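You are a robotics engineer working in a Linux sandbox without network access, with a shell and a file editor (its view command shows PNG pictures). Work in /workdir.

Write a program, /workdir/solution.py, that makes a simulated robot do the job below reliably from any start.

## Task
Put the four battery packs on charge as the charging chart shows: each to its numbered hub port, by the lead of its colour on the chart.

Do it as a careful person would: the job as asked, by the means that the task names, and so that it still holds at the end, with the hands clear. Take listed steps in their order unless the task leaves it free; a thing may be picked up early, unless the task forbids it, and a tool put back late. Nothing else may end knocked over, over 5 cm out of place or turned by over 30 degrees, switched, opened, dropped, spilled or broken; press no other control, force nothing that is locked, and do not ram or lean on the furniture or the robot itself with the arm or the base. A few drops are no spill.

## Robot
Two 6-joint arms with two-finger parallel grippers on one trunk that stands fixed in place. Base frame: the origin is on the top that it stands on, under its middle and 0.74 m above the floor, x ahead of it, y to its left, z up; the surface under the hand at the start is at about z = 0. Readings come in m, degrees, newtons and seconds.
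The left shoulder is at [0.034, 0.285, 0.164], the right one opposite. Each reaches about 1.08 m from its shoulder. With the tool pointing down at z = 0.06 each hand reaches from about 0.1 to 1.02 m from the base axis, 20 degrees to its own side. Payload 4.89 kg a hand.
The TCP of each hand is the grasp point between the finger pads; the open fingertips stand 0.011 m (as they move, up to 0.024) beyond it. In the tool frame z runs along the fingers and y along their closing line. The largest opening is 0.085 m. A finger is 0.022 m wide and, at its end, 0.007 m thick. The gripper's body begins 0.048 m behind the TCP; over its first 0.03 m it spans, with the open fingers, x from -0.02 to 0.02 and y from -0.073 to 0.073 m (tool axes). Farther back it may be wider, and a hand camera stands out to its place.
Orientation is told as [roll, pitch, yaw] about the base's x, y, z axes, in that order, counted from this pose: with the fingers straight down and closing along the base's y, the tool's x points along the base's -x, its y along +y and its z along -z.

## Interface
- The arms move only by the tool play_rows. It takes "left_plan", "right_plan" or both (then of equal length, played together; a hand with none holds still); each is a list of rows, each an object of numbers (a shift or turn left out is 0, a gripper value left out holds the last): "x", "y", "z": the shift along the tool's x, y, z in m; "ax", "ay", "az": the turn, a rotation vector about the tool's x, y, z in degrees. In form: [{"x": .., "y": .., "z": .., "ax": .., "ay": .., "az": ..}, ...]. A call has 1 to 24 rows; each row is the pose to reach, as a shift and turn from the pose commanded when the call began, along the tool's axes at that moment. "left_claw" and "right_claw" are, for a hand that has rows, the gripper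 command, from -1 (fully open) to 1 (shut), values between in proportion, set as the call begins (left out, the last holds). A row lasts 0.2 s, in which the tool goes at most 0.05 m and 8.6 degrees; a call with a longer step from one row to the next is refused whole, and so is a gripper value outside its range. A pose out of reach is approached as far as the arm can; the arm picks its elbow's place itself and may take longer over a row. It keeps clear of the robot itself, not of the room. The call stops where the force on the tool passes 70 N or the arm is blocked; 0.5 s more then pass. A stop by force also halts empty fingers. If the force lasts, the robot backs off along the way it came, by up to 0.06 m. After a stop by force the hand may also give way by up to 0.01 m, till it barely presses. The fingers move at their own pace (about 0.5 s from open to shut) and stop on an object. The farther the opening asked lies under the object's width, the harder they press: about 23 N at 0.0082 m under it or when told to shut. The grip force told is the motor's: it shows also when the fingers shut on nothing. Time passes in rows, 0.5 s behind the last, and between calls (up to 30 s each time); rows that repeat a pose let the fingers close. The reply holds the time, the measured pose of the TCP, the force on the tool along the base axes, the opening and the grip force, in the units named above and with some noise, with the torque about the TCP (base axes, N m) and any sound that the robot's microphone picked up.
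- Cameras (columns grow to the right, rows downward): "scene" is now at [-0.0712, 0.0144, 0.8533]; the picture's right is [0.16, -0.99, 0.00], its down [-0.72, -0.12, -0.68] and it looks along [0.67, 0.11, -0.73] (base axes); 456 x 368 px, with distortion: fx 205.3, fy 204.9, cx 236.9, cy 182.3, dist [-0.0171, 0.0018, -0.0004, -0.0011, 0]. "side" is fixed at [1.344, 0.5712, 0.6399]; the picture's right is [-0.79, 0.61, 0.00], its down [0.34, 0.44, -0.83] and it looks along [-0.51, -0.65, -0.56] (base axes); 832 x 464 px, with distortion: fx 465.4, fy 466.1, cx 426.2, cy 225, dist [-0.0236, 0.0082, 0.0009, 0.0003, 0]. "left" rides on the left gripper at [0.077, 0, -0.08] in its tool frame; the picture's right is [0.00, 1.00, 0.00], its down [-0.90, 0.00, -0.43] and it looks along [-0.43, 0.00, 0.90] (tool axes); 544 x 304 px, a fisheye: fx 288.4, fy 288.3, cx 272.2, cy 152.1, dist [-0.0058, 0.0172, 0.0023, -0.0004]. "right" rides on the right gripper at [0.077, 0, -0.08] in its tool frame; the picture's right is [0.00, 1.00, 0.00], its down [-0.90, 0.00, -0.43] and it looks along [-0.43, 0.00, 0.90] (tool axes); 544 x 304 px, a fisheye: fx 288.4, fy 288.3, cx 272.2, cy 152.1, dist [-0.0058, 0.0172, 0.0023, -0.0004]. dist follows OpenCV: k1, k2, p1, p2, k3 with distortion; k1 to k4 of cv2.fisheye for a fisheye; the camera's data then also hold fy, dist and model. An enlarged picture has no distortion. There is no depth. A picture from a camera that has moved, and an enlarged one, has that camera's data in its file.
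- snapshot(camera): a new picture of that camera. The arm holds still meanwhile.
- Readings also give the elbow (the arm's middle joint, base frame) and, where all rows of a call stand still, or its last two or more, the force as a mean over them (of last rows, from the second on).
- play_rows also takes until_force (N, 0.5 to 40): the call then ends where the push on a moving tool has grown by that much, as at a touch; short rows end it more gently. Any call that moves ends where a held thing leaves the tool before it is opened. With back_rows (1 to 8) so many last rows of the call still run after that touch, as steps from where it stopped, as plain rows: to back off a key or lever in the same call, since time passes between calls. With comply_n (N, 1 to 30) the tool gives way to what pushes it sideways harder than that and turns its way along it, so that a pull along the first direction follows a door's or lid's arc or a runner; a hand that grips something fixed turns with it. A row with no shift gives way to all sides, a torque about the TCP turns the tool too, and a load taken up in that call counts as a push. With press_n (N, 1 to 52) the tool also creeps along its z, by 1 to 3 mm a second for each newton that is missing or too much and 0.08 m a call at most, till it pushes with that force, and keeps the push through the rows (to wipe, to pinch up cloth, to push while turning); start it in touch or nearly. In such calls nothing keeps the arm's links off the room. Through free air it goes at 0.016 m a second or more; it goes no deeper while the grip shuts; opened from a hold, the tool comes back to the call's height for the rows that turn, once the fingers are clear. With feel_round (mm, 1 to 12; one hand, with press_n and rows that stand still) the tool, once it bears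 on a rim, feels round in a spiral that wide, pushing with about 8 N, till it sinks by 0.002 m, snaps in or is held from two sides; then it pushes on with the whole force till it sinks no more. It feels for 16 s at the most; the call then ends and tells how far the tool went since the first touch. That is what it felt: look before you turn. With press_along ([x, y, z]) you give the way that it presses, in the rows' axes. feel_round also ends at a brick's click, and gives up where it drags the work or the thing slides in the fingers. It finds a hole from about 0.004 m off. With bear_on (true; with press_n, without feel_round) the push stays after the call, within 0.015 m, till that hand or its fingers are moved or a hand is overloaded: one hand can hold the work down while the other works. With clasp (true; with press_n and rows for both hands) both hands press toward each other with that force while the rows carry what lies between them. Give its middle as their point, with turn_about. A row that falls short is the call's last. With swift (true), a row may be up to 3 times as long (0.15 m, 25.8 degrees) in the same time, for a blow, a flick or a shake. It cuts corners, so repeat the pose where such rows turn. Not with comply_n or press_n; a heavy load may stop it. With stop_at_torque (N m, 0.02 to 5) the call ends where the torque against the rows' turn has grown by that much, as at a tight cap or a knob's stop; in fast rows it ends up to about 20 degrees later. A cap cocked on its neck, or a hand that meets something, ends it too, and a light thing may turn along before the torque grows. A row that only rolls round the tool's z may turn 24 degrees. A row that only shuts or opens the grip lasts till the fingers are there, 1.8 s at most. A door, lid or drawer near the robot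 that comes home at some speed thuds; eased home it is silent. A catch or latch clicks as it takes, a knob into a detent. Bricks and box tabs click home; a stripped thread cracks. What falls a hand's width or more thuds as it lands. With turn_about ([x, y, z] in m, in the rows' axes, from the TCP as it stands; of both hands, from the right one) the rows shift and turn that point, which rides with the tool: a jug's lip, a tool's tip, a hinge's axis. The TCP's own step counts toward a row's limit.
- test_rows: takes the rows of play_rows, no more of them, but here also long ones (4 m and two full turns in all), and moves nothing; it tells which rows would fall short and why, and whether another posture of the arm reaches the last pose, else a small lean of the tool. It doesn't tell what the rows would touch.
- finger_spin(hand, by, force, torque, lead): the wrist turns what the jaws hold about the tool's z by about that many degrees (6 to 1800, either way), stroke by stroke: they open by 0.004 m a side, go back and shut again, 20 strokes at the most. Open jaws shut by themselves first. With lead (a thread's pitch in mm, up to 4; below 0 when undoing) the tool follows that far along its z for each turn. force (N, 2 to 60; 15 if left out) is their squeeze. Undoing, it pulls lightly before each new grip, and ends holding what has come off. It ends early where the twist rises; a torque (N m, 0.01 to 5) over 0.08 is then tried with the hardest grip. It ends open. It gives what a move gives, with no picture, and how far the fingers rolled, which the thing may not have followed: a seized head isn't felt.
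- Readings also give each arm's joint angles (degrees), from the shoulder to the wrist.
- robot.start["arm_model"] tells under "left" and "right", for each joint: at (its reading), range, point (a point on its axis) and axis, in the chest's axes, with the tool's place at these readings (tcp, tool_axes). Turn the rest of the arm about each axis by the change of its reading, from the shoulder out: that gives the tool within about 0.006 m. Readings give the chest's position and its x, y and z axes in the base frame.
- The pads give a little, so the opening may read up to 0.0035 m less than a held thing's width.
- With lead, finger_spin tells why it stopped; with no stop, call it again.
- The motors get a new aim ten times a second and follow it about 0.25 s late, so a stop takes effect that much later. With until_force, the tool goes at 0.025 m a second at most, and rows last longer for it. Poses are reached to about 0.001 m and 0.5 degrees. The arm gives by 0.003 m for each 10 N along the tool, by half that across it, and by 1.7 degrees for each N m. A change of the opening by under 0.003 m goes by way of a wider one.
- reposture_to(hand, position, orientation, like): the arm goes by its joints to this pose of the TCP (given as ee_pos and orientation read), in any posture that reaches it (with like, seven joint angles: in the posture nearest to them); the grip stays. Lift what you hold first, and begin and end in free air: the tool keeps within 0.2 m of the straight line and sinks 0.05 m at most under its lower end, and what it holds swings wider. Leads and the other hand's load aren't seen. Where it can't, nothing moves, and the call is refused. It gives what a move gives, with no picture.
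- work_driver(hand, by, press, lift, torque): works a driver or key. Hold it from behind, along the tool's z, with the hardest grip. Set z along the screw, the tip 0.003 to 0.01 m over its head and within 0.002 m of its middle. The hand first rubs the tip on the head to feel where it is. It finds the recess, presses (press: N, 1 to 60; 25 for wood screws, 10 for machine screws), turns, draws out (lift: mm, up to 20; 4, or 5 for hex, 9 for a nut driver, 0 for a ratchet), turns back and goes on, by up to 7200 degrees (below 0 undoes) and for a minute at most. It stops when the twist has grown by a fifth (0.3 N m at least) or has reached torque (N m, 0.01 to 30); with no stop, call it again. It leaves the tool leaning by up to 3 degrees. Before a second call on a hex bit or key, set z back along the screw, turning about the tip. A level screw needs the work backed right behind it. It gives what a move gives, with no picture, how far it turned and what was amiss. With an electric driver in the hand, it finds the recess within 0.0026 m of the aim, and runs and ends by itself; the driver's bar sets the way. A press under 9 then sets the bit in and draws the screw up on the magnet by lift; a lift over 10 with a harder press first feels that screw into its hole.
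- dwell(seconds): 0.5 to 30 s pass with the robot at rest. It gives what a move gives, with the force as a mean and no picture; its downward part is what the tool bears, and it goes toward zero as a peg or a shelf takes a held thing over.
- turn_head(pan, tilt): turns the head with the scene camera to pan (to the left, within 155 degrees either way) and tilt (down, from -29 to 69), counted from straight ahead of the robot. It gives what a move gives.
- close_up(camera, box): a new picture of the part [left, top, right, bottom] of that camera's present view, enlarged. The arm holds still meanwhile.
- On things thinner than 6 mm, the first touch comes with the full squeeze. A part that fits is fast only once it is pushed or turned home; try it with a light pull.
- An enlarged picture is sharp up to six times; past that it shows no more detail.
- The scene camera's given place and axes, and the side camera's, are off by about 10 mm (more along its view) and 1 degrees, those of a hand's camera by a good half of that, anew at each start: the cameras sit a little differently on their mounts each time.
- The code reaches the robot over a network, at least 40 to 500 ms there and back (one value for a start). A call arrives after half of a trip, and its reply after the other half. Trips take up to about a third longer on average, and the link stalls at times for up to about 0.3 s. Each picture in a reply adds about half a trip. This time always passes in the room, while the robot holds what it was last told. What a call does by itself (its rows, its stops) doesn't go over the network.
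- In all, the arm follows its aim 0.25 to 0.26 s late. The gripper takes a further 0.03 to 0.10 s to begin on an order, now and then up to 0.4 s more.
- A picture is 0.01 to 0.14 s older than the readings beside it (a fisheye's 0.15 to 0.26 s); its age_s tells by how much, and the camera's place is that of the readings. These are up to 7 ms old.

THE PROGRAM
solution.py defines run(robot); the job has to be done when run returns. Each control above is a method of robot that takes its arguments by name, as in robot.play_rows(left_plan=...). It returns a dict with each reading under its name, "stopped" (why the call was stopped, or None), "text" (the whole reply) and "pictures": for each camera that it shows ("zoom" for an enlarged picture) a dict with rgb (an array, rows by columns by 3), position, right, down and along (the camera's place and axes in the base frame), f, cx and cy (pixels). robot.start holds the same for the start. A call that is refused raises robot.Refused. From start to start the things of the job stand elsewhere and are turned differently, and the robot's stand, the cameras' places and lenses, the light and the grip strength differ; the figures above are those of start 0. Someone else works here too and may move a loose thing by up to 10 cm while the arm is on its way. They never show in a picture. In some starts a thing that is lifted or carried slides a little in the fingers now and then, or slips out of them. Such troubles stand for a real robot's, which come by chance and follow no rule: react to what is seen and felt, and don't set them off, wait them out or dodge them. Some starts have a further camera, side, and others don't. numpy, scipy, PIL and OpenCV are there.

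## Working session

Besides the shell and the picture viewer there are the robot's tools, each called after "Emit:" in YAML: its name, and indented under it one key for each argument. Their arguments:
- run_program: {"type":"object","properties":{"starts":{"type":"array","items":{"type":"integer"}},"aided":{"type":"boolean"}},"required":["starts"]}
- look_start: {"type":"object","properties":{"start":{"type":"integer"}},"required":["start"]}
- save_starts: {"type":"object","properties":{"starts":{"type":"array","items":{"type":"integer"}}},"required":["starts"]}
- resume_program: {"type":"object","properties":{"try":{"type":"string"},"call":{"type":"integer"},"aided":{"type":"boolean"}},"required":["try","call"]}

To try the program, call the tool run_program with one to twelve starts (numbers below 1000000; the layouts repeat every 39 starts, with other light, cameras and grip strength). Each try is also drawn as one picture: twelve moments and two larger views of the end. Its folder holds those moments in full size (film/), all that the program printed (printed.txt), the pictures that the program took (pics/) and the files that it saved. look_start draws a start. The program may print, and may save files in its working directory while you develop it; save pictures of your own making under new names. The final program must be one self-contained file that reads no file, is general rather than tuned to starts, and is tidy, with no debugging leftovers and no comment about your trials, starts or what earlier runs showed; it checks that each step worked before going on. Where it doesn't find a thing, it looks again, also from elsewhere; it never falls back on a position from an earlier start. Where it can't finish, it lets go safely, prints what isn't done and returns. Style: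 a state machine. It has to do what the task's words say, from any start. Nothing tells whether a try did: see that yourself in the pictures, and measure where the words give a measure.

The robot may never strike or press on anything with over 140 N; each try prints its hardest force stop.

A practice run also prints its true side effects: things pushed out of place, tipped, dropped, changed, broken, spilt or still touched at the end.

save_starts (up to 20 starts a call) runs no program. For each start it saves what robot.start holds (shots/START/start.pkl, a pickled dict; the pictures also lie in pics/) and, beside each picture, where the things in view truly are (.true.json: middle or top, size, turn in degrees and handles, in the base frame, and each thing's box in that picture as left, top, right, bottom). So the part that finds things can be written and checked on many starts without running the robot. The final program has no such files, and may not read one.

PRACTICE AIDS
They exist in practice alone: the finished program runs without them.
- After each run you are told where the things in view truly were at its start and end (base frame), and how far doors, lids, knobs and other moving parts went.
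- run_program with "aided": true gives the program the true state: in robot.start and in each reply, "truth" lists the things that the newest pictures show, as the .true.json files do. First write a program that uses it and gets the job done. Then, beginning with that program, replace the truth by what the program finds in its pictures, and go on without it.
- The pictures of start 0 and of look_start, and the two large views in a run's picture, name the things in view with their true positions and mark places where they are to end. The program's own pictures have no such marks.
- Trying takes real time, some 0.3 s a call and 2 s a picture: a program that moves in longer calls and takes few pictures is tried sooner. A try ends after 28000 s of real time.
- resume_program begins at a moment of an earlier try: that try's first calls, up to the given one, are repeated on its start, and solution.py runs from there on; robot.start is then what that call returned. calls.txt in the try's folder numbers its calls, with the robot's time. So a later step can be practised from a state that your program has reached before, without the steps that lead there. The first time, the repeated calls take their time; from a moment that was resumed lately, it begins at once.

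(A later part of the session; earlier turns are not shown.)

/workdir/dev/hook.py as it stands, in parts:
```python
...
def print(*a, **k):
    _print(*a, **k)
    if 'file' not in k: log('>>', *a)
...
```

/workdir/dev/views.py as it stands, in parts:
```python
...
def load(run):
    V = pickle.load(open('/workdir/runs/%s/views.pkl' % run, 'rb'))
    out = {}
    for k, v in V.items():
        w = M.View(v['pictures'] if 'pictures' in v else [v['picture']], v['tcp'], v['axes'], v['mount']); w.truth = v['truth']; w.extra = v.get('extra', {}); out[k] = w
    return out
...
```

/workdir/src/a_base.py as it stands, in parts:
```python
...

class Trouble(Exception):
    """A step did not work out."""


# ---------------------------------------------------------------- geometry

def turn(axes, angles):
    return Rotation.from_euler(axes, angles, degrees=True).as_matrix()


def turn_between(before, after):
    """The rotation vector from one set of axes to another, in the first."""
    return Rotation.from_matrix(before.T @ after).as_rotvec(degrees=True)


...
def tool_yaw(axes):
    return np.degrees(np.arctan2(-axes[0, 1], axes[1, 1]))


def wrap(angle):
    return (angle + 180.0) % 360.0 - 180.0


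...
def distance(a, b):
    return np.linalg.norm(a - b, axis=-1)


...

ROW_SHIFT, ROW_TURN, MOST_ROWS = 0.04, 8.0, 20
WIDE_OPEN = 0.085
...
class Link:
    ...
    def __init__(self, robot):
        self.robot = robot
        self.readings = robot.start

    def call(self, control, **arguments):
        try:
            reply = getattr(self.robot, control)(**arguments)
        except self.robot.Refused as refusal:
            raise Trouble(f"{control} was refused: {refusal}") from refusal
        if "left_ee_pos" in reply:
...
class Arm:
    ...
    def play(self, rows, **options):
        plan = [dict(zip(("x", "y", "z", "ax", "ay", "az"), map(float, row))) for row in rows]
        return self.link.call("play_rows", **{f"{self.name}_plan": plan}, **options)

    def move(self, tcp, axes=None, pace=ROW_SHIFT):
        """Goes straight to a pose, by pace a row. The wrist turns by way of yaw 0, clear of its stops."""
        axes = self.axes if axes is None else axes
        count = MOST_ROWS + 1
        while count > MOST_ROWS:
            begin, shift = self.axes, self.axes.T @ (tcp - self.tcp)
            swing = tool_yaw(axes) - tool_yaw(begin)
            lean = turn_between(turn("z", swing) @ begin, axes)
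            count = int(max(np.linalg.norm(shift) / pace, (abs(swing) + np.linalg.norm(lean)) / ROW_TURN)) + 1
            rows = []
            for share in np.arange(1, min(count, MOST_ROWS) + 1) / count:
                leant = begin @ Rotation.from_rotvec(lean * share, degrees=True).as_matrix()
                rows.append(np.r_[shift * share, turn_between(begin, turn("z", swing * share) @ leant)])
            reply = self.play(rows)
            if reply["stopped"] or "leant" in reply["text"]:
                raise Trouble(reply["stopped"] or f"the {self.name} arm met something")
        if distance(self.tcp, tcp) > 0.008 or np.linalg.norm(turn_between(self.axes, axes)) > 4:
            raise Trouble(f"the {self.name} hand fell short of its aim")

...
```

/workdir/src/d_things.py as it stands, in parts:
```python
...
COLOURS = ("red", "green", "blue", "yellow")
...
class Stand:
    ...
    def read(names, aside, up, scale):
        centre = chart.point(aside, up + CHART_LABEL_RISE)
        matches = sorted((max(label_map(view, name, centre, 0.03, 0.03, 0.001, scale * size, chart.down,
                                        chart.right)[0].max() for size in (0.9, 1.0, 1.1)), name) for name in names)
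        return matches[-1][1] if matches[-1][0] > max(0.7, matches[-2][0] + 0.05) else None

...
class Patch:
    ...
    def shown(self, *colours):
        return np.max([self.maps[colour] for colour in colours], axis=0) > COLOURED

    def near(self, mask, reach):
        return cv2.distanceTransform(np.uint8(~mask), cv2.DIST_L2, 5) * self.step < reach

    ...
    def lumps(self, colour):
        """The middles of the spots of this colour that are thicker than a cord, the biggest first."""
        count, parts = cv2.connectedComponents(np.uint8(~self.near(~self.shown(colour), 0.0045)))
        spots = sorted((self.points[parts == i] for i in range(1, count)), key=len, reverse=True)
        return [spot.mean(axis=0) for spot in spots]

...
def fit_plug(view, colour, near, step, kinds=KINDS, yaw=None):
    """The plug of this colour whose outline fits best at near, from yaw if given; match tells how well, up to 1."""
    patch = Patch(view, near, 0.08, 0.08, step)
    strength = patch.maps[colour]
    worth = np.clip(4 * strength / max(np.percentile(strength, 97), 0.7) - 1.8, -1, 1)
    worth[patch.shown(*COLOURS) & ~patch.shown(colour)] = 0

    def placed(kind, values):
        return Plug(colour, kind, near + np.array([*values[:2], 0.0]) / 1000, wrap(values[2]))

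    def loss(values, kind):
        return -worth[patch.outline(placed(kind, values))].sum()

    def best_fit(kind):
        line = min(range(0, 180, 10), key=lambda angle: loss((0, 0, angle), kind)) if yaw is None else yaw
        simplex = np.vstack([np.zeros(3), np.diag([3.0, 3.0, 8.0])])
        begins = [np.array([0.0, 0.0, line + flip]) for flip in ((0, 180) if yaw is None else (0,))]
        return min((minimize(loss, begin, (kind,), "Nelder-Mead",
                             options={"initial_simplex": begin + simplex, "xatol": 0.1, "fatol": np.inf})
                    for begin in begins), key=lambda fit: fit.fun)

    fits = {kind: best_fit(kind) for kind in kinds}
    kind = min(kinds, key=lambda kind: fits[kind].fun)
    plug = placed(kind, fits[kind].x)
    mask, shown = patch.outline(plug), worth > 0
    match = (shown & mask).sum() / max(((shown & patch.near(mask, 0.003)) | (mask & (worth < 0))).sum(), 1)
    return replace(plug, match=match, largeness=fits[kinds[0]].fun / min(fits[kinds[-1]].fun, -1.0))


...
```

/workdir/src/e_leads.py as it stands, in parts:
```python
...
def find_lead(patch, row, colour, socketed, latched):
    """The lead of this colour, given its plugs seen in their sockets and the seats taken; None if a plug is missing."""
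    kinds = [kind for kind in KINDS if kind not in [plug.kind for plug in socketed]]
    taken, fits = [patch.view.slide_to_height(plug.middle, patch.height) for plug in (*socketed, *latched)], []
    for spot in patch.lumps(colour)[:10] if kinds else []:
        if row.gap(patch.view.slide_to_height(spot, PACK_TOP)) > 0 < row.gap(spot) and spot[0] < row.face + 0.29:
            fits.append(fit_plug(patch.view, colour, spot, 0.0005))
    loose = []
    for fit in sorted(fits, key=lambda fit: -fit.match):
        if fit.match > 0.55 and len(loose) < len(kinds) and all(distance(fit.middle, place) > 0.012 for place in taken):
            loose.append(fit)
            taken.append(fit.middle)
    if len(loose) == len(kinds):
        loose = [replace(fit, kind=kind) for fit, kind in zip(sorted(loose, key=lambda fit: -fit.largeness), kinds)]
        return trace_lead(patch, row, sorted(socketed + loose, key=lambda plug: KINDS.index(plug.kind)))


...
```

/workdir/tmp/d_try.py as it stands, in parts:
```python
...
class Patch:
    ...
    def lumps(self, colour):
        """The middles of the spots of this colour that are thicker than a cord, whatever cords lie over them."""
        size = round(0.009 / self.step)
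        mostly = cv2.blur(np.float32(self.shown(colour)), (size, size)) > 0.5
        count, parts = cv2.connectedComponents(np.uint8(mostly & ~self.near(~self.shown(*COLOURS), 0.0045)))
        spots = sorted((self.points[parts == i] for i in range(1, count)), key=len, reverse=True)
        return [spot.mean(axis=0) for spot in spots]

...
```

```bash
cd /workdir; cat dev/hook.py; echo ------; cat tmp/t_plan.py; echo ------; cat dev/brief.py; echo -----; cat dev/film.py; echo ----; ls runs
```

```text
# ======== practice only ========
import pickle, time, traceback
np.set_printoptions(precision=4, suppress=True, linewidth=200)
_LOG = open('log.txt', 'w'); _KNOWN = {}; _N = [0]; _STATE = ['']; _VIEWS = {}
def log(*a): print(*a, file=_LOG, flush=True)
_print = print
def print(*a, **k):
    _print(*a, **k)
    if 'file' not in k: log('>>', *a)
_call = Link.call
def call(self, control, **k):
    r = _call(self, control, **k); _N[0] += 1
    for t in r.get('truth', []): _KNOWN[t['name']] = t
    x = [l for l in r['text'].split('\n') if 'heard' in l or 'leant' in l or 'felt' in l or 'feel' in l]
    if x or (r.get('stopped') and 'as much as was asked' not in r['stopped']): log('      !', _N[0], control, (r.get('stopped') or '').split('; the commanded')[0].replace('the force on the tool changed by as much as was asked', 'touch'), x)
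    return r
Link.call = call
_look = Arm.look
def look(self, *a):
    v = _look(self, *a)
    tag = '%03d_%s' % (_N[0], _STATE[0])
    _VIEWS[tag] = dict(pictures=v.pictures, tcp=v.tcp, axes=v.axes, mount=v.mount, truth={k: t for k, t in _KNOWN.items()}, extra={})
    return v
Arm.look = look
_push = Arm.push
def push(self, shift, force, **k):
    p = self.tcp; r = _push(self, shift, force, **k)
    log('      push', _N[0], (shift * 1000).round(1), force, 'from', p, 'went', ((self.tcp - p) * 1000).round(1), 'F', self.reading('wrist_force'), bool(r['stopped']), 'gap', self.gap)
    return r
Arm.push = push
def _nm(p): return p.colour[0] + p.kind.name[0].upper()
def _truth(plug):
    t = _KNOWN.get(str(plug))
    if not t: return ''
    yaw = t['yaw'] - 90; c = np.array(t['centre']) + heading(yaw) * (plug.kind.tip[0] - 0.008) / 2
    return 'true %s yaw %.0f tilt %s z %s' % (c, yaw, t['tilt'], t['foot_top_z'])
_fis = find_in_socket
def find_in_socket(view, seat, step):
    p = _fis(view, seat, step)
    log('      socket', _nm(seat), 'dy %.2f' % (seat.middle[1] - view.tcp[1]), p and '%s yaw %.1f m%.2f' % (((p.middle - seat.middle) * 1000)[:2].round(1), p.yaw, p.match), _truth(seat))
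    return p
_up = uppermost
def uppermost(view, point, *c):
    r = _up(view, point, *c); log('      uppermost', _N[0], point, c, r); return r
def _trace(name):
    f = getattr(Job, name)
    def g(self):
        _STATE[0] = name; t0 = time.process_time()
        log('[%d t=%.0f] %s %s' % (_N[0], self.link.readings['time_s'], name, self.arm.name))
        r = f(self)
        if name == 'overview':
            log('      loose', ['%s %.3f %.3f %.0f m%.2f' % (_nm(p), *p.middle[:2], p.yaw, p.match) for l in self.leads.values() for p in l.plugs if not p.home], 'latched', sorted(c[0] + k.name[0].upper() for c, k in self.latched), 'cpu %.1f' % (time.process_time() - t0))
            if _VIEWS: _VIEWS[max(_VIEWS)]['extra'] = {c: l.line for c, l in self.leads.items()}
        if name == 'choose':
            c = self.planner.best(tuple(self.leads.values()), self.twist, self.arm)
            log('      W', self.twist, 'course %.1f' % c.cost, ' '.join('%s%s%s' % (_nm(s.plug), s.arm.name[0] if s.arm else '?', '(%.1f)' % s.hardship if s.hardship > .3 else '') for s in c.steps), 'W', c.twist, '->', r.__name__, self.plug and _nm(self.plug), self.goal and not self.goal.home and self.goal.middle, 'cpu %.1f' % (time.process_time() - t0))
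        if name.startswith('inspect') and r.__name__ == 'grasp':
            g_ = self.grip; log('      %s %s yaw %.1f m%.2f' % (_nm(self.plug), self.plug.middle, self.plug.yaw, self.plug.match), _truth(self.plug), '| grip back %.3f yaw %.0f tilt %d w %.3f raised %.3f draw %.3f' % ((g_.point - self.plug.middle) @ heading(self.plug.yaw), g_.yaw, g_.tilt, g_.width, g_.raised, g_.draw), 'direct' if self.goal.home else 'shift to %s' % self.goal.middle)
        if name == 'grasp': log('      gap', self.arm.gap, self.arm.reading('finger_force'), 'offset', self.offset)
        if name in ('make_room', 'tidy_up', 'look_for_leaflet'): log('      ', self.leaflet)
        if name == 'survey': log('      ', self.hub, self.facing, self.arm.mount, {k: v[:2] for k, v in self.labels.items() if k in LETTERS})
        return r
    g.__name__ = name; setattr(Job, name, g)
for _n in 'look_for_leaflet survey read_plan assign_sockets make_room overview check_crossings choose inspect inspect_socket grasp pull_out lift carry insert release lay_down recover tidy_up'.split():
    if hasattr(Job, _n): _trace(_n)
def run(robot):
    try: Job(robot).run()
    except Exception: log(traceback.format_exc()); raise
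    finally: pickle.dump(_VIEWS, open('views.pkl', 'wb'))
------
import sys, time; sys.path.insert(0,'/workdir/dev')
from views import *
from main import *
from lean import R
from reach import layout
np.set_printoptions(precision=3, suppress=True)
def nm(p): return p.colour[0] + p.kind.name[0].upper()
def ushape(a, b):
    t = np.linspace(0, 1, 60)[:, None] 
    best = None
    for k in np.arange(.05, .25, .004):
        p, q = a.behind(k), b.behind(k); r = distance(p, q) * .62
        c = (1 - t) ** 3 * p + 3 * t * (1 - t) ** 2 * (p + r * heading(a.yaw)) + 3 * t * t * (1 - t) * (q + r * heading(b.yaw)) + t ** 3 * q
        c = np.vstack([a.middle, c, b.middle]); e = abs(distance(c[1:], c[:-1]).sum() - .475)
        if best is None or e < best[0]: best = e, c
    return Lead((a, b), resample(best[1], 25))
def job(s):
    hy, chart, plugs = layout(s); j = Job(R(s)); j.chart = chart
    j.leaflet = Stand(np.array([.235, hy, .262]), 180.)
    j.labels = {d: np.array([.71, hy + port_offset(d), .06]) for d in DIGITS}
    j.labels.update({l: np.array([.6955, hy + o, .041]) for l, o in zip('ABCD', (-.31, -.2, .2, .31))})
    j.plan = dict(green=('A', '2'), red=('B', '4'), yellow=('C', '3'), blue=('D', '6'))
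    def swap(): j.arm, j.other = j.other, j.arm
    j.swap_arms = swap; swap(); j.assign_sockets()
    j.leads = {c: ushape(plugs[c, LARGE], plugs[c, SMALL]) for c in COLOURS if (c, LARGE) in plugs and (c, SMALL) in plugs}
    return j
def draw(j):
    im = np.full((190, 500, 3), 200, np.uint8); col = dict(red=(220, 30, 30), green=(20, 150, 50), blue=(30, 60, 220), yellow=(230, 190, 0))
    px = lambda c: np.int32(((c - [.72, j.hub[1] - .5, 0]) / .002)[:, 1::-1]).copy()
    for c, l in j.leads.items():
        cv2.polylines(im, [px(l.line)], False, col[c], 2)
        for p in l.plugs: cv2.polylines(im, [px(np.array([p.behind(-.012), p.behind(.012)]))], False, col[c], 7 if p.kind is LARGE else 5)
    return im
if __name__ == '__main__':
    ims = []; lab = []
    for s in map(int, sys.argv[1].split(',')):
      for sign in (1, -1):
        j = job(s); out = []; t0 = time.time()
        if len(j.leads) < 4: print(s, 'incomplete'); break
        I = j.leads[j.rivals[0]].net_crossings(j.leads[j.rivals[1]]); j.twist = I * sign
        if I == 0 and sign < 0: continue
        out.append('W%+d' % j.twist)
        for n in range(20):
            t = time.time(); st = j.choose().__name__
            if st == 'tidy_up': break
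            if st == 'make_room': out.append('|'); continue
            leads = tuple(j.leads.values()); cr = crowding(leads, j.plug); goal = j.goal
            if goal.home and (cr > 2 or not j.direct_grip(j.arm, j.plug)): goal = j.best_shift(j.plug, j.any_grip(j.arm, j.plug))[1]
            ims.append(draw(j)); lab.append('%d %s' % (s, nm(j.plug)))
            new, added, _ = j.planner.outcome(leads, goal); j.twist += added
            j.leads = {l.colour: replace(l, doubt=0.0) for l in new}; j.patience = 8
            if goal.home: j.latched.add(goal.key)
            out.append(nm(j.plug) + ('' if goal.home else '>') + ('(%.1f)' % cr if cr > .3 else ''))
        ims.append(draw(j)); lab.append('end')
        print(s, ' '.join(out), 'W%+d' % j.twist, '%.0fs' % (time.time() - t0), flush=True)
    mont(ims[:48], 4, labels=lab)
------
"""brief.py BATCH: one line a try, with troubles."""
import sys, glob, re
for d in sorted(glob.glob('/workdir/runs/%s*' % sys.argv[1]), key=lambda d: int(d.split('start')[-1])):
    L = open(d + '/log.txt').read().split('\n'); out = []; last = ''
    for l in L:
        if l.startswith('['): last = l
        if l.startswith('[') and 'make_room' in l: out.append('|' + l.split()[-1][0])
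        m = re.match(r'\s+(\w\w) \[.*grip back (\S+) .* raised (\S+) draw (\S+) (direct|shift)', l)
        if m: out.append(m[1] + ('' if m[5] == 'direct' else '>') + ('~' if float(m[4]) else '') + ('^' if float(m[3]) > .002 else '') + ('c' if float(m[3]) == 0 else ''))
        m = re.match(r'\s+W (-?\d+) course', l)
        if m and m[1] != '0': out.append('W' + m[1])
        if l.startswith('[') and 'inspect_socket' in l: out.append('SOCK')
        if l.startswith('>>') and 'chart:' not in l: out.append('\n      ' + last.split(']')[0] + '] ' + l[3:150] + '\n     ')
        if 'heard' in l and 'snap' not in l or 'leant' in l or 'Traceback' in l: out.append('\n      ' + l.strip()[:150] + '\n     ')
    print(d.split('/')[-1], ' '.join(out).rstrip())
-----
"""film.py RUN [RUN..]: the overviews from above, with the traced lines. LAST=1: only the last of each run."""
import os; from views import *
from main import *
ims = []; lab = []
for run in sys.argv[1:]:
    V = load(run); ks = [k for k in V if 'overview' in k]
    lo, hi = map(int, os.environ.get('R', '0,9999').split(','))
    ks = [k for k in ks if lo <= int(k.split('_')[0]) <= hi]
    for k in ks[-1:] if os.environ.get('LAST') else ks:
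        v = V[k]; P = grid(np.array([.895, -.04, .0045]), .37, 1.0, .001); im = np.ascontiguousarray(v.sample(P).astype(np.uint8))
        for c, line in v.extra.items():
            for p in np.int32(((line - P[0, 0]) / .001)[:, 1::-1]): cv2.circle(im, tuple(map(int, p)), 1, (0, 0, 0), -1)
        s = float(os.environ.get('S', .6)); ims.append(cv2.resize(im, None, fx=s, fy=s, interpolation=cv2.INTER_AREA)); lab.append(run[4:] + ' ' + k[:4])
mont(ims, int(os.environ.get('C', 3)), labels=lab)
----
003_start0
004_start0
005_start0
006_start0
007_start0
008_start0
009_start12
009_start14
009_start16
009_start21
009_start32
009_start37
009_start4
009_start8
010_start0
011_start0
012_start12
012_start13
012_start14
012_start19
012_start22
012_start24
012_start32
012_start37
012_start38
012_start4
012_start8
012_start9
013_start19
014_start0
015_start4
015_start8
016_start12
016_start13
016_start14
016_start18
016_start22
016_start24
016_start27
016_start31
016_start38
016_start9
017_start0
017_start37
017_start4
018_start0
018_start37
018_start4
```

```bash
cd /workdir; cat tmp/t_kind.py; echo -----; cat tmp/t_trace.py; echo ----; cat dev/views.py; echo ----; cat dev/reach.py | head -40; echo; cat dev/lean.py | head -30; python dev/brief.py 016
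```

```text
import sys, time, glob, pickle; sys.path.insert(0,'/workdir/dev'); sys.path.insert(0,'/workdir/tmp')
import trymain; sys.modules['main'] = trymain
from views import *
from trymain import *
out = []
for run in sys.argv[2:]:
    V = load(run); hy = [float(l.split()[2] if l.split()[0] == '[' else l.split()[1]) for l in open('runs/%s/log.txt' % run) if "'A':" in l][0]
    row = Row(.73, hy - .36, hy + .36)
    for k, v in V.items():
        if 'overview' not in k: continue
        patch = Patch(v, np.array([.885, hy, .0045]), .45, 1.1, .001); T = true_plugs(v)
        for c in COLOURS:
            for spot in patch.lumps(c)[:10]:
                if not (row.gap(v.slide_to_height(spot, PACK_TOP)) > 0 < row.gap(spot) and spot[0] < row.face + 0.29): continue
                if any(p.colour == c and not p.lying and distance(v.slide_to_height(p.middle, .0045), spot) < .016 for p in T.values()): continue
                fit = fit_plug(v, c, spot, .0005); L, S = FITS[-1]
                t = [p for p in T.values() if p.colour == c and p.lying and distance(p.middle, fit.middle) < .008]
                edge = not v.shows(np.array([spot + .025 * a * w for a in (-1, 1) for w in (X, Y)]))
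                out.append((run, k, c, t[0].kind.name if t else 'none', L.match, S.match, L.fun / min(S.fun, -1), fit.fill, edge, fit.middle, abs(wrap(fit.yaw - t[0].yaw)) if t else 0))
pickle.dump(out, open(sys.argv[1], 'wb'))
-----
import sys, time, glob; sys.path.insert(0,'/workdir/dev')
from views import *
from main import *
SEAT = {('green', SMALL): -.31, ('red', SMALL): -.2, ('yellow', SMALL): .2, ('blue', SMALL): .31, ('green', LARGE): -.054, ('yellow', LARGE): -.018, ('red', LARGE): .018, ('blue', LARGE): .09}
bad = []; L = []
for run in sys.argv[1:]:
    V = load(run); hy = [float(l.split()[2] if l.split()[0] == '[' else l.split()[1]) for l in open('runs/%s/log.txt' % run) if "'A':" in l][0]
    row = Row(.73, hy - .36, hy + .36)
    for k, v in V.items():
        if 'overview' not in k: continue
        patch = Patch(v, np.array([.885, hy, .0045]), .45, 1.1, .001); T = true_plugs(v); lines = []; worst = 0
        for c in COLOURS:
            if (c, LARGE) not in T or (c, SMALL) not in T: continue
            if not v.shows(np.array([T[c, kk].middle + .025 * a * Y for kk in KINDS for a in (-1, 1)])): continue
            seats = [Plug(c, kk, np.array([.7305 + kk.body[0] / 2, hy + SEAT[c, kk], .028]), 0., True) for kk in KINDS if not T[c, kk].lying]
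            t = time.time(); lead = find_lead(patch, row, c, seats, seats); t = time.time() - t
            if not lead: print(run, k, c, 'not found'); continue
            err = max(distance(p.middle, T[p.key].middle) for p in lead.plugs)
            if err > .006: print(run, k, c, 'plug off by %.3f' % err)
            pts = patch.points[patch.shown(c) & (patch.points[..., 0] > .80) & (patch.points[..., 0] < 1.04)][::5]; ln = resample(lead.line, 200)
            miss = (distance(pts[:, None], ln[None]).min(axis=1) > .022).mean() if len(pts) else 0
            L.append((distance(lead.line[1:], lead.line[:-1]).sum(), miss, t)); lines.append(lead.line); worst = max(worst, miss)
        if worst > .05:
            im = np.ascontiguousarray(v.sample(patch.points).astype(np.uint8))
            for line in lines:
                for p in np.int32(((resample(line, 60) - patch.points[0, 0]) / .001)[:, 1::-1]): cv2.circle(im, tuple(map(int, p)), 2, (0, 0, 0), -1)
            bad.append((worst, run[4:] + k[:4], cv2.resize(im[60:], None, fx=.55, fy=.55, interpolation=cv2.INTER_AREA)))
L = np.array(L); print(len(L), 'length', np.percentile(L[:, 0], [0, 5, 50, 95, 100]), 'miss>5%', (L[:, 1] > .05).sum(), 'time', L[:, 2].mean())
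bad.sort(key=lambda b: -b[0])
if bad: mont([b[2] for b in bad[:18]], 3, labels=['%s %.2f' % (b[1], b[0]) for b in bad[:18]])
----
import pickle, sys, cv2, numpy as np
sys.path.insert(0, '/workdir')
import main as M
def load(run):
    V = pickle.load(open('/workdir/runs/%s/views.pkl' % run, 'rb'))
    out = {}
    for k, v in V.items():
        w = M.View(v['pictures'] if 'pictures' in v else [v['picture']], v['tcp'], v['axes'], v['mount']); w.truth = v['truth']; w.extra = v.get('extra', {}); out[k] = w
    return out
def true_plugs(v):
    out = {}
    for n, t in v.truth.items():
        if n.endswith('plug'):
            z, col, _ = n.split(); k = M.LARGE if z == 'large' else M.SMALL
            out[col, k] = M.Plug(col, k, np.array(t['centre']) + M.heading(t['yaw'] - 90) * (k.tip[0] - 0.008) / 2, M.wrap(t['yaw'] - 90))
    return out
def mont(imgs, cols, name='/workdir/tmp/a.png', labels=None):
    imgs = [np.ascontiguousarray(np.clip(i, 0, 255).astype(np.uint8)) for i in imgs]
    h = max(i.shape[0] for i in imgs); w = max(i.shape[1] for i in imgs)
    rows = -(-len(imgs) // cols); out = np.zeros((rows * h, cols * w, 3), np.uint8)
    for n, i in enumerate(imgs):
        if i.ndim == 2: i = np.dstack([i] * 3)
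        i = i.copy()
        if labels: cv2.putText(i, str(labels[n]), (3, 13), 0, 0.45, (255, 255, 0), 1)
        out[n // cols * h:n // cols * h + i.shape[0], n % cols * w:n % cols * w + i.shape[1]] = i
    cv2.imwrite(name, out[..., ::-1])
if __name__ == '__main__':
    V = load(sys.argv[1]); cols = int(sys.argv[2]); scale = float(sys.argv[3])
    keys = [k for k in V if any(p in k for p in sys.argv[4:])]
    mont([cv2.resize(V[k].pictures[0]['rgb'], None, fx=scale, fy=scale, interpolation=cv2.INTER_AREA) for k in keys], cols, labels=keys)
    print(keys)
----
import sys, pickle, json, glob; sys.path.insert(0,'/workdir/dev')
from lean import *
from truths import things
def layout(s):
    T = things(s); packs = [t['centre'][1] for t in T if t['name'] == 'battery pack']
    hy = min((-.1, -.05, 0, .05), key=lambda h: sum(min(abs(p - h - o) for o in (-.31, -.2, .2, .31)) for p in packs))
    c = ([t for t in T if t['name'] == 'charging chart'] + [dict(centre=[.465, hy], yaw=90)])[0]
    chart = Stand(np.array([c['centre'][0] - .056, c['centre'][1], .265]), c['yaw'] - 90)
    plugs = {}
    for t in T:
        if t['name'].endswith('plug'):
            z, col, _ = t['name'].split(); k = LARGE if z == 'large' else SMALL
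            plugs[col, k] = Plug(col, k, np.array([*t['centre'][:2], .0045]), wrap(t['yaw'] - 90))
    return hy, chart, plugs
SEAT = {('green', SMALL): -.31, ('red', SMALL): -.2, ('yellow', SMALL): .2, ('blue', SMALL): .31, ('green', LARGE): -.054, ('yellow', LARGE): -.018, ('red', LARGE): .018, ('blue', LARGE): .09}
if __name__ == '__main__':
  for s in range(39):
    hy, chart, plugs = layout(s); out = []
    arms = [Arm(Link(R(s)), n) for n in ('right', 'left')]
    def ok(arm, point, yaw, tilt, m=.006):
        ob = np.vstack([chart.points(), Stand(np.array([.28, -.085 * arm.side, .262]), 180.).points()])
        ax = tool_axes(yaw, tilt); tcp = point - .022 * ax[:, 2]
        return min(arm.clearance(tcp + dz * Z, ax, ob) for dz in (0, .035)) > m
    for key, p in sorted(plugs.items(), key=lambda kv: SEAT[kv[0]]):
        o = ''
        for arm in arms:
            pt = p.middle + heading(p.yaw) * p.kind.hold; seat = np.array([.77, hy + SEAT[key], .028])
            if any(ok(arm, pt, p.yaw, t) and ok(arm, seat, 0, t) for t in (10, 12)): o += arm.name[0].upper()
        if not o:
            for arm in arms:
                t = [t for t in (10, 20, 28, 35) if ok(arm, pt, p.yaw, t)]
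                if t: o += arm.name[0] + str(t[0])
        out.append('%s%s:%-6s' % (key[0][0], key[1].name[0].upper(), o or '!!!'))
    ob = np.vstack([chart.points(), Stand(np.array([.235, hy, .262]), 180.).points()])
    print('%2d %5.2f %5.2f' % (s, hy, chart.top[1] - hy), ''.join(out), [round(a.clearance(np.array([.77, hy + .05 * a.side, .32]), tool_axes(0, -8), ob), 2) for a in arms])

import sys, pickle; sys.path.insert(0,'/workdir/dev')
from views import *
from main import *
np.set_printoptions(precision=3, suppress=True)
class R:
    def __init__(s, n): s.start = pickle.load(open('/workdir/shots/%d/start.pkl' % n, 'rb'))
def parts(arm, tcp, axes):
    angles = arm.rest.copy()
    angles[-1] += arm.side * np.radians(tool_yaw(axes) - tool_yaw(arm.rest_axes))
    for _ in range(100):
        place, rotation, pivots, hinges = arm.forward(angles)
        error = np.r_[tcp - place, 0.3 * Rotation.from_matrix(axes @ rotation.T).as_rotvec()]
        if np.linalg.norm(error) < 3e-4: break
        J = np.vstack([np.cross(hinges, place - pivots).T, 0.3 * hinges.T])
        step = J.T @ np.linalg.solve(J @ J.T + 1e-4 * np.eye(6), error)
        angles = np.clip(angles + step * min(1.0, 0.3 / np.abs(step).max()), *arm.limits.T)
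    shoulder, elbow, wrist = pivots[1:4]
    upper_end = elbow + hinges[1] * ((shoulder - elbow) @ hinges[1])
    return np.degrees(angles), shoulder, upper_end, elbow, wrist, np.linalg.norm(error)
if __name__ == '__main__':
  for s, tcp, yaw, tilt, cy, cx in [(4, (.9352,-.1834,.041), 34, 10, -.086, .47), (4, (.9307,-.188,.0264), 31, 10, -.086, .47), (19, (.867,-.053,.115), 0, 0, -.039,.47), (24, (.873,.039,.115),0,0,-.05,.461), (32,(.943,-.19,.05),45,10,-.1,.461)]:
    arm = Arm(Link(R(s)), 'right')
    V = load('012_start%d' % s); rd = None
    for k in V:
        if 'read_plan' in k: rd = rd or read_chart(V[k], Stand(np.array([.41, -.05 if s != 32 else -.1, STAND_TOP]), 0.0))
    a, sh, ue, el, wr, err = parts(arm, np.array(tcp), tool_axes(yaw, tilt))
    print(s, 'j', a, 'sh', sh, 'ue', ue, 'el', el, 'wr', wr, 'err %.4f' % err)
    print('   chart', rd[0], [t for n, t in V[k].truth.items() if 'chart' in n or 'leaflet' in n])
    for name, st in (('chart', rd[0]), ('leaflet', Stand(np.array([.277, .085, .262]), 180.))):
        P = st.points(); print('   ', name, [round(float(segment_distance(P, a_, b_).min()), 3) for a_, b_ in ((sh, ue), (ue, el), (el, wr))], P[np.argmin(segment_distance(P, sh, ue))])
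016_start9 |r |l bS |r bL gL rL> 
      ! 232 play_rows  ['the right upper arm leant on something, up to 22 N']
      
      [230 t=385] grasp: the right arm met something
      
      ! 233 play_rows  ['the right upper arm leant on something, up to 23 N']
      
      ! 234 play_rows  ['the right upper arm leant on something, up to 24 N']
      
      ! 235 play_rows  ['the right upper arm leant on something, up to 7 N']
      
      ! 236 play_rows  ['the right upper arm leant on something, up to 7 N']
      
      [232 t=396] recover: the right arm met something
      rL> 
      ! 252 play_rows  ['the right upper arm leant on something, up to 8 N']
      
      [249 t=423] grasp: the right arm met something
      rL> gS rL>~^ 
      [312 t=557] grasp: the fingers do not hold the large red plug (gap 13.1 mm)
      rL~ rS |l yS 
      ! 438 play_rows  ['the left upper arm leant on something, up to 26 N']
      
      [437 t=756] inspect: the left arm met something
      
      ! 439 play_rows  ['the left upper arm leant on something, up to 23 N']
      
      ! 440 play_rows  ['the left upper arm leant on something, up to 22 N']
      
      [438 t=761] overview: the left arm met something
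      
      ! 446 play_rows  ['the left upper arm leant on something, up to 27 N']
      
      [445 t=766] inspect: the left arm met something
      
      ! 447 play_rows  ['the left upper arm leant on something, up to 19 N']
      
      ! 448 play_rows  ['the left upper arm leant on something, up to 19 N']
      
      [446 t=771] overview: the left arm met something
      yL 
      [477 t=810] all packs are on charge as the chart shows
016_start12 |r |l bS |r bL gL rL rS gS>^ gS>^ gS |l yL yS 
      [441 t=650] all packs are on charge as the chart shows
016_start13 |r rS> bL> gL gS |l yS bS yL |r bL rL rS 
      [466 t=806] all packs are on charge as the chart shows
016_start14 |r gL> rS |l yS yL> bS 
      ! 276 play_rows  ['the left upper arm leant on something, up to 36 N']
      
      [275 t=467] check_crossings: the left arm met something
      
      ! 277 play_rows  ['the left upper arm leant on something, up to 35 N']
      
      ! 278 play_rows  ['the left upper arm leant on something, up to 32 N']
      
      [276 t=470] overview: the left arm met something
      yL |r rL> gL> bL gS 
      [481 t=798] inspect: the large green plug is not where it was seen
      
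      [496 t=811] inspect: the large green plug is not where it was seen
      
      [511 t=824] inspect: the large green plug is not where it was seen
      
      [526 t=839] inspect: the large green plug is not where it was seen
      
      [541 t=853] inspect: the large green plug is not where it was seen
      rL |l 
      [609 t=947] not done: the large green plug is not in port 2
016_start18 |r gL> bS> bL gL rL rS gS |l yL bS yS 
      [403 t=626] all packs are on charge as the chart shows
016_start22 |r bL> bL gL rL gS rS |l yL bS yS 
      [366 t=572] all packs are on charge as the chart shows
016_start24 |r bL> gL gS rL 
      ! 169 play_rows  ['the right upper arm leant on something, up to 34 N']
      
      [167 t=312] grasp: the right arm met something
      
      ! 170 play_rows  ['the right upper arm leant on something, up to 34 N']
      
      ! 171 play_rows  ['the right upper arm leant on something, up to 27 N']
      
      ! 172 play_rows  ['the right upper arm leant on something, up to 23 N']
      
      ! 173 play_rows  ['the right upper arm leant on something, up to 21 N']
      
      [169 t=315] recover: the right arm met something
      
      ! 174 play_rows  ['the right upper arm leant on something, up to 17 N']
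      
      ! 175 play_rows  ['the right upper arm leant on something, up to 17 N']
      
      ! 185 play_rows stopped in row 7 (right hand): the arm was blocked (upper arm on something outside) ['the right upper arm leant on something, up to 61
      
      [184 t=330] inspect: stopped in row 7 (right hand): the arm was blocked (upper arm on something outside); the commanded pose is now the measured one
      
      ! 186 play_rows  ['the right upper arm leant on something, up to 35 N']
      
      ! 187 play_rows  ['the right upper arm leant on something, up to 35 N']
      
      [185 t=342] overview: the right arm met something
      rL 
      ! 197 play_rows  ['the right upper arm leant on something, up to 20 N']
      
      [195 t=362] grasp: the right arm met something
      
      ! 198 play_rows  ['the right upper arm leant on something, up to 22 N']
      
      ! 199 play_rows  ['the right upper arm leant on something, up to 19 N']
      
      ! 200 play_rows  ['the right upper arm leant on something, up to 7 N']
      
      ! 201 play_rows  ['the right upper arm leant on something, up to 4 N']
      
      [197 t=366] recover: the right arm met something
      rL 
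      ! 216 play_rows  ['the right upper arm leant on something, up to 21 N']
      
      [214 t=396] grasp: the right arm met something
      
      ! 217 play_rows  ['the right upper arm leant on something, up to 26 N']
      
      ! 218 play_rows  ['the right upper arm leant on something, up to 26 N']
      
      ! 219 play_rows  ['the right upper arm leant on something, up to 9 N']
      
      ! 220 play_rows  ['the right upper arm leant on something, up to 6 N']
      rL 
      ! 232 play_rows  ['the right upper arm leant on something, up to 22 N']
      
      [230 t=431] grasp: the right arm met something
      
      ! 233 play_rows  ['the right upper arm leant on something, up to 21 N']
      
      ! 234 play_rows  ['the right upper arm leant on something, up to 19 N']
      
      ! 235 play_rows  ['the right upper arm leant on something, up to 6 N']
      
      [237 t=440] not done: the large red plug is not in port 4
016_start27 |r bL gL rL rS gS |l yL bS yS 
      [344 t=490] all packs are on charge as the chart shows
016_start31 |r gL gS rL bL rS |l yL yS bS>~c 
      ! 319 play_rows  ['the left upper arm leant on something, up to 6 N']
      
      [318 t=566] lift: the left arm met something
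      
      ! 320 play_rows  ['the left upper arm leant on something, up to 9 N']
      
      ! 321 play_rows stopped in row 3 (left hand): touch ['the left upper arm leant on something, up to 10 N']
      
      ! 322 play_rows  ['the left upper arm leant on something, up to 8 N']
      
      ! 323 play_rows  ['the left upper arm leant on something, up to 5 N']
      SOCK yL 
      ! 341 play_rows  ['heard: pop']
      |r bS>~c |l bS 
      [468 t=828] all packs are on charge as the chart shows
016_start38 |r gS bL> bL gL |l bS yL yS |r rL 
      [402 t=718] inspect: the small red plug is not where it was seen
      
      [425 t=752] inspect: the small red plug is not where it was seen
      
      [448 t=783] inspect: the small red plug is not where it was seen
      
      [471 t=813] inspect: the small red plug is not where it was seen
      
      [494 t=844] inspect: the small red plug is not where it was seen
      
      [517 t=876] inspect: the small red plug is not where it was seen
      |l 
      [574 t=969] not done: the small red plug is not in pack B
```

```bash
cd /workdir; ls -la tmp/*.pkl | tail -5; python - <<'E'
import pickle, glob, numpy as np, collections
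out=[]
for f in glob.glob('tmp/k*.pkl'):
    try:
        o=pickle.load(open(f,'rb'))
        if isinstance(o,list) and len(o[0])==11: out+=o; print(f,len(o))
    except Exception as e: print(f,e)
G=collections.defaultdict(list)
for o in out: G[o[:3]].append(o)
meas={'ratio':lambda o:o[6]-.88,'diff':lambda o:o[4]-o[5]+.08,
 'diffw':lambda o:(o[4]-o[5]+.08)*(max(o[4],o[5])-.5)**2,'ratiow':lambda o:(o[6]-.88)*(max(o[4],o[5])-.5)**2,
 'diffw1':lambda o:(o[4]-o[5]+.08)*(max(o[4],o[5])-.5)}
for n,m in meas.items():
    mar=[]
    for k,g in G.items():
        L=[o for o in g if o[3]=='large']; S=[o for o in g if o[3]=='small']
        if L and S:
            L=max(L,key=lambda o:max(o[4:6])); S=max(S,key=lambda o:max(o[4:6]))
            mar.append((m(L)-m(S),k))
    mar.sort(); print(n,len(mar),[(round(a,3),k) for a,k in mar[:3]], np.median([a for a,_ in mar]))
E
```

```text
-rw-r--r-- 1 agent agent    1477 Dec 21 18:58 tmp/M.pkl
-rw-r--r-- 1 agent agent   78233 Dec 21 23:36 tmp/k1.pkl
-rw-r--r-- 1 agent agent   95394 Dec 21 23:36 tmp/k2.pkl
-rw-r--r-- 1 agent agent   66003 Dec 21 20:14 tmp/moves.pkl
-rw-r--r-- 1 agent agent  177200 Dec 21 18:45 tmp/reach.pkl
tmp/k2.pkl 565
tmp/k1.pkl 468
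ratio 312 [(np.float64(-0.039), ('016_start9', '285_overview', 'red')), (np.float64(0.141), ('016_start38', '232_overview', 'red')), (np.float64(0.145), ('016_start38', '293_overview', 'red'))] 0.2846084715627853
diff 312 [(np.float64(-0.038), ('016_start9', '285_overview', 'red')), (np.float64(0.054), ('016_start18', '114_overview', 'yellow')), (np.float64(0.054), ('016_start18', '255_overview', 'yellow'))] 0.17900649873341262
diffw 312 [(np.float64(0.007), ('016_start18', '114_overview', 'yellow')), (np.float64(0.007), ('016_start18', '255_overview', 'yellow')), (np.float64(0.007), ('016_start18', '141_overview', 'yellow'))] 0.024737972758781257
ratiow 312 [(np.float64(0.012), ('016_start9', '285_overview', 'red')), (np.float64(0.013), ('016_start38', '232_overview', 'red')), (np.float64(0.013), ('016_start38', '262_overview', 'red'))] 0.03840493576594464
diffw1 312 [(np.float64(0.007), ('016_start9', '285_overview', 'red')), (np.float64(0.019), ('016_start18', '114_overview', 'yellow')), (np.float64(0.019), ('016_start18', '255_overview', 'yellow'))] 0.06621432008741945
```

```bash
cd /workdir; cp -r src old/src_016b; grep -h "gap " runs/016_start31/log.txt | grep offset | tail -5; python - <<'E'
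import re
def sub(f, a, b):
    s = open(f).read(); assert s.count(a) == 1, (f, a, s.count(a)); open(f, 'w').write(s.replace(a, b))
f = 'src/d_things.py'
sub(f, '''        """The middles of the spots of this colour that are thicker than a cord, the biggest first."""
        count, parts = cv2.connectedComponents(np.uint8(~self.near(~self.shown(colour), 0.0045)))
''', '''        """The middles of the spots of this colour that are thicker than a cord, whatever cords lie over them."""
        size = round(0.009 / self.step)
        mostly = cv2.blur(np.float32(self.shown(colour)), (size, size)) > 0.5
        count, parts = cv2.connectedComponents(np.uint8(mostly & ~self.near(~self.shown(*COLOURS), 0.0045)))
''')
sub(f, '''    kind = min(kinds, key=lambda kind: fits[kind].fun)
    plug = placed(kind, fits[kind].x)
''', '''    largeness = fits[kinds[0]].fun / min(fits[kinds[-1]].fun, -1.0) - 0.88
    kind = kinds[0 if largeness > 0 else -1]
    plug = placed(kind, fits[kind].x)
''')
sub(f, '''largeness=fits[kinds[0]].fun / min(fits[kinds[-1]].fun, -1.0))''', '''largeness=largeness * (match - 0.5) ** 2)''')
sub('src/e_leads.py', 'fit.match > 0.55', 'fit.match > 0.65')
f = 'src/a_base.py'
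sub(f, '''class Trouble(Exception):
    """A step did not work out."""
''', '''class Trouble(Exception):
    """A step did not work out."""


class Contact(Trouble):
    """An arm touched something."""
''')
sub(f, '''def wrap(angle):''', '''def axes_between(begin, end, share):
    """The tool's axes on the way from begin to end. The wrist turns by way of yaw 0, clear of its stops."""
    swing = tool_yaw(end) - tool_yaw(begin)
    lean = turn_between(turn("z", swing) @ begin, end)
    return turn("z", swing * share) @ begin @ Rotation.from_rotvec(lean * share, degrees=True).as_matrix()


def wrap(angle):''')
s = open(f).read()
a = s.index('    def move(self, tcp'); b = s.index('        if distance(self.tcp, tcp) > 0.008')
s = s[:a] + '''    def rows_to(self, tcp, axes, pace):
        """The rows of the straight way to a pose, by pace a row."""
        begin, shift = self.axes, self.axes.T @ (tcp - self.tcp)
        swing = 20 * np.linalg.norm(turn_between(begin, axes_between(begin, axes, 0.05)))
        count = int(max(np.linalg.norm(shift) / pace, swing / ROW_TURN)) + 1
        return [np.r_[shift * share, turn_between(begin, axes_between(begin, axes, share))]
                for share in np.arange(1, count + 1) / count]

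    def move(self, tcp, axes=None, pace=ROW_SHIFT):
        """Goes straight to a pose, and back again if the arm meets something on the way."""
        axes, arrived = self.axes if axes is None else axes, False
        while not arrived:
            begin, free, rows = (self.tcp, self.axes), not self.link.leaning, self.rows_to(tcp, axes, pace)
            stopped, arrived = self.play(rows[:MOST_ROWS])["stopped"], len(rows) <= MOST_ROWS
            if free and self.link.leaning:
                self.play(self.rows_to(*begin, ROW_SHIFT)[:MOST_ROWS])
                raise Contact(f"the {self.name} arm met something")
            if stopped:
                raise Trouble(stopped)
''' + s[b:]
open(f, 'w').write(s)
sub(f, '''        self.readings = robot.start

''', '''        self.readings = robot.start

    @property
    def leaning(self):
        return "leant" in self.readings.get("text", "")

''')
sub(f, 'ROW_SHIFT, ROW_TURN, MOST_ROWS = 0.04, 8.0, 20', 'ROW_SHIFT, ROW_TURN, MOST_ROWS = 0.04, 7.5, 20')
E
python - <<'E'
import pickle
s = pickle.load(open('/workdir/shots/9/start.pkl','rb')); print(s.keys()); print(repr(s.get('text'))[:1500])
E
```

```text
      gap 0.0126 33.6 offset [ 0.0012  0.     -0.0221]
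      gap 0.0057 31.5 offset [-0.0233  0.0013 -0.0224]
      gap 0.0166 33.9 offset [-0.0032  0.     -0.0233]
      gap 0.0048 31.2 offset [-0.0257  0.0012 -0.0212]
      gap 0.013 33.4 offset [ 0.0013  0.     -0.0224]
dict_keys(['stopped', 'text', 'time_s', 'left_ee_pos', 'left_orientation', 'left_wrist_force', 'left_ft_torque', 'left_finger_gap', 'left_finger_force', 'left_joint angles', 'left_elbow', 'right_ee_pos', 'right_orientation', 'right_wrist_force', 'right_ft_torque', 'right_finger_gap', 'right_finger_force', 'right_joint angles', 'right_elbow', 'chest position', 'chest axes', 'head pan, tilt', 'pictures', 'arm_model'])
'time_s: 0.0\nleft_ee_pos: [0.6062, 0.2417, 0.275]\nleft_orientation: [0.0, -0.1, 0.0]\nleft_wrist_force: [-0.7, 0.8, -0.9]\nleft_ft_torque: [0.03, 0.0, -0.03]\nleft_finger_gap: 0.0852\nleft_finger_force: 0.1\nleft_joint angles: [4.6, 9.7, 0.0, 90.0, 99.8, 90.0, 4.6]\nleft_elbow: [0.1298, 0.4062, 0.5828]\nright_ee_pos: [0.5689, -0.2482, 0.3385]\nright_orientation: [0.0, 0.0, 0.0]\nright_wrist_force: [0.1, 0.0, -0.3]\nright_ft_torque: [0.01, -0.03, 0.01]\nright_finger_gap: 0.0851\nright_finger_force: 0.0\nright_joint angles: [4.2, 3.8, 0.0, 87.3, 91.1, 90.0, 4.2]\nright_elbow: [0.0885, -0.4119, 0.5852]\nchest position: [-0.0, 0.0, 0.1639]\nchest axes: [[1.0, -0.0002, 0.0], [0.0002, 1.0, 0.0], [0.0, 0.0, 1.0]]\nhead pan, tilt: [-7.5, 40.6]'
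```

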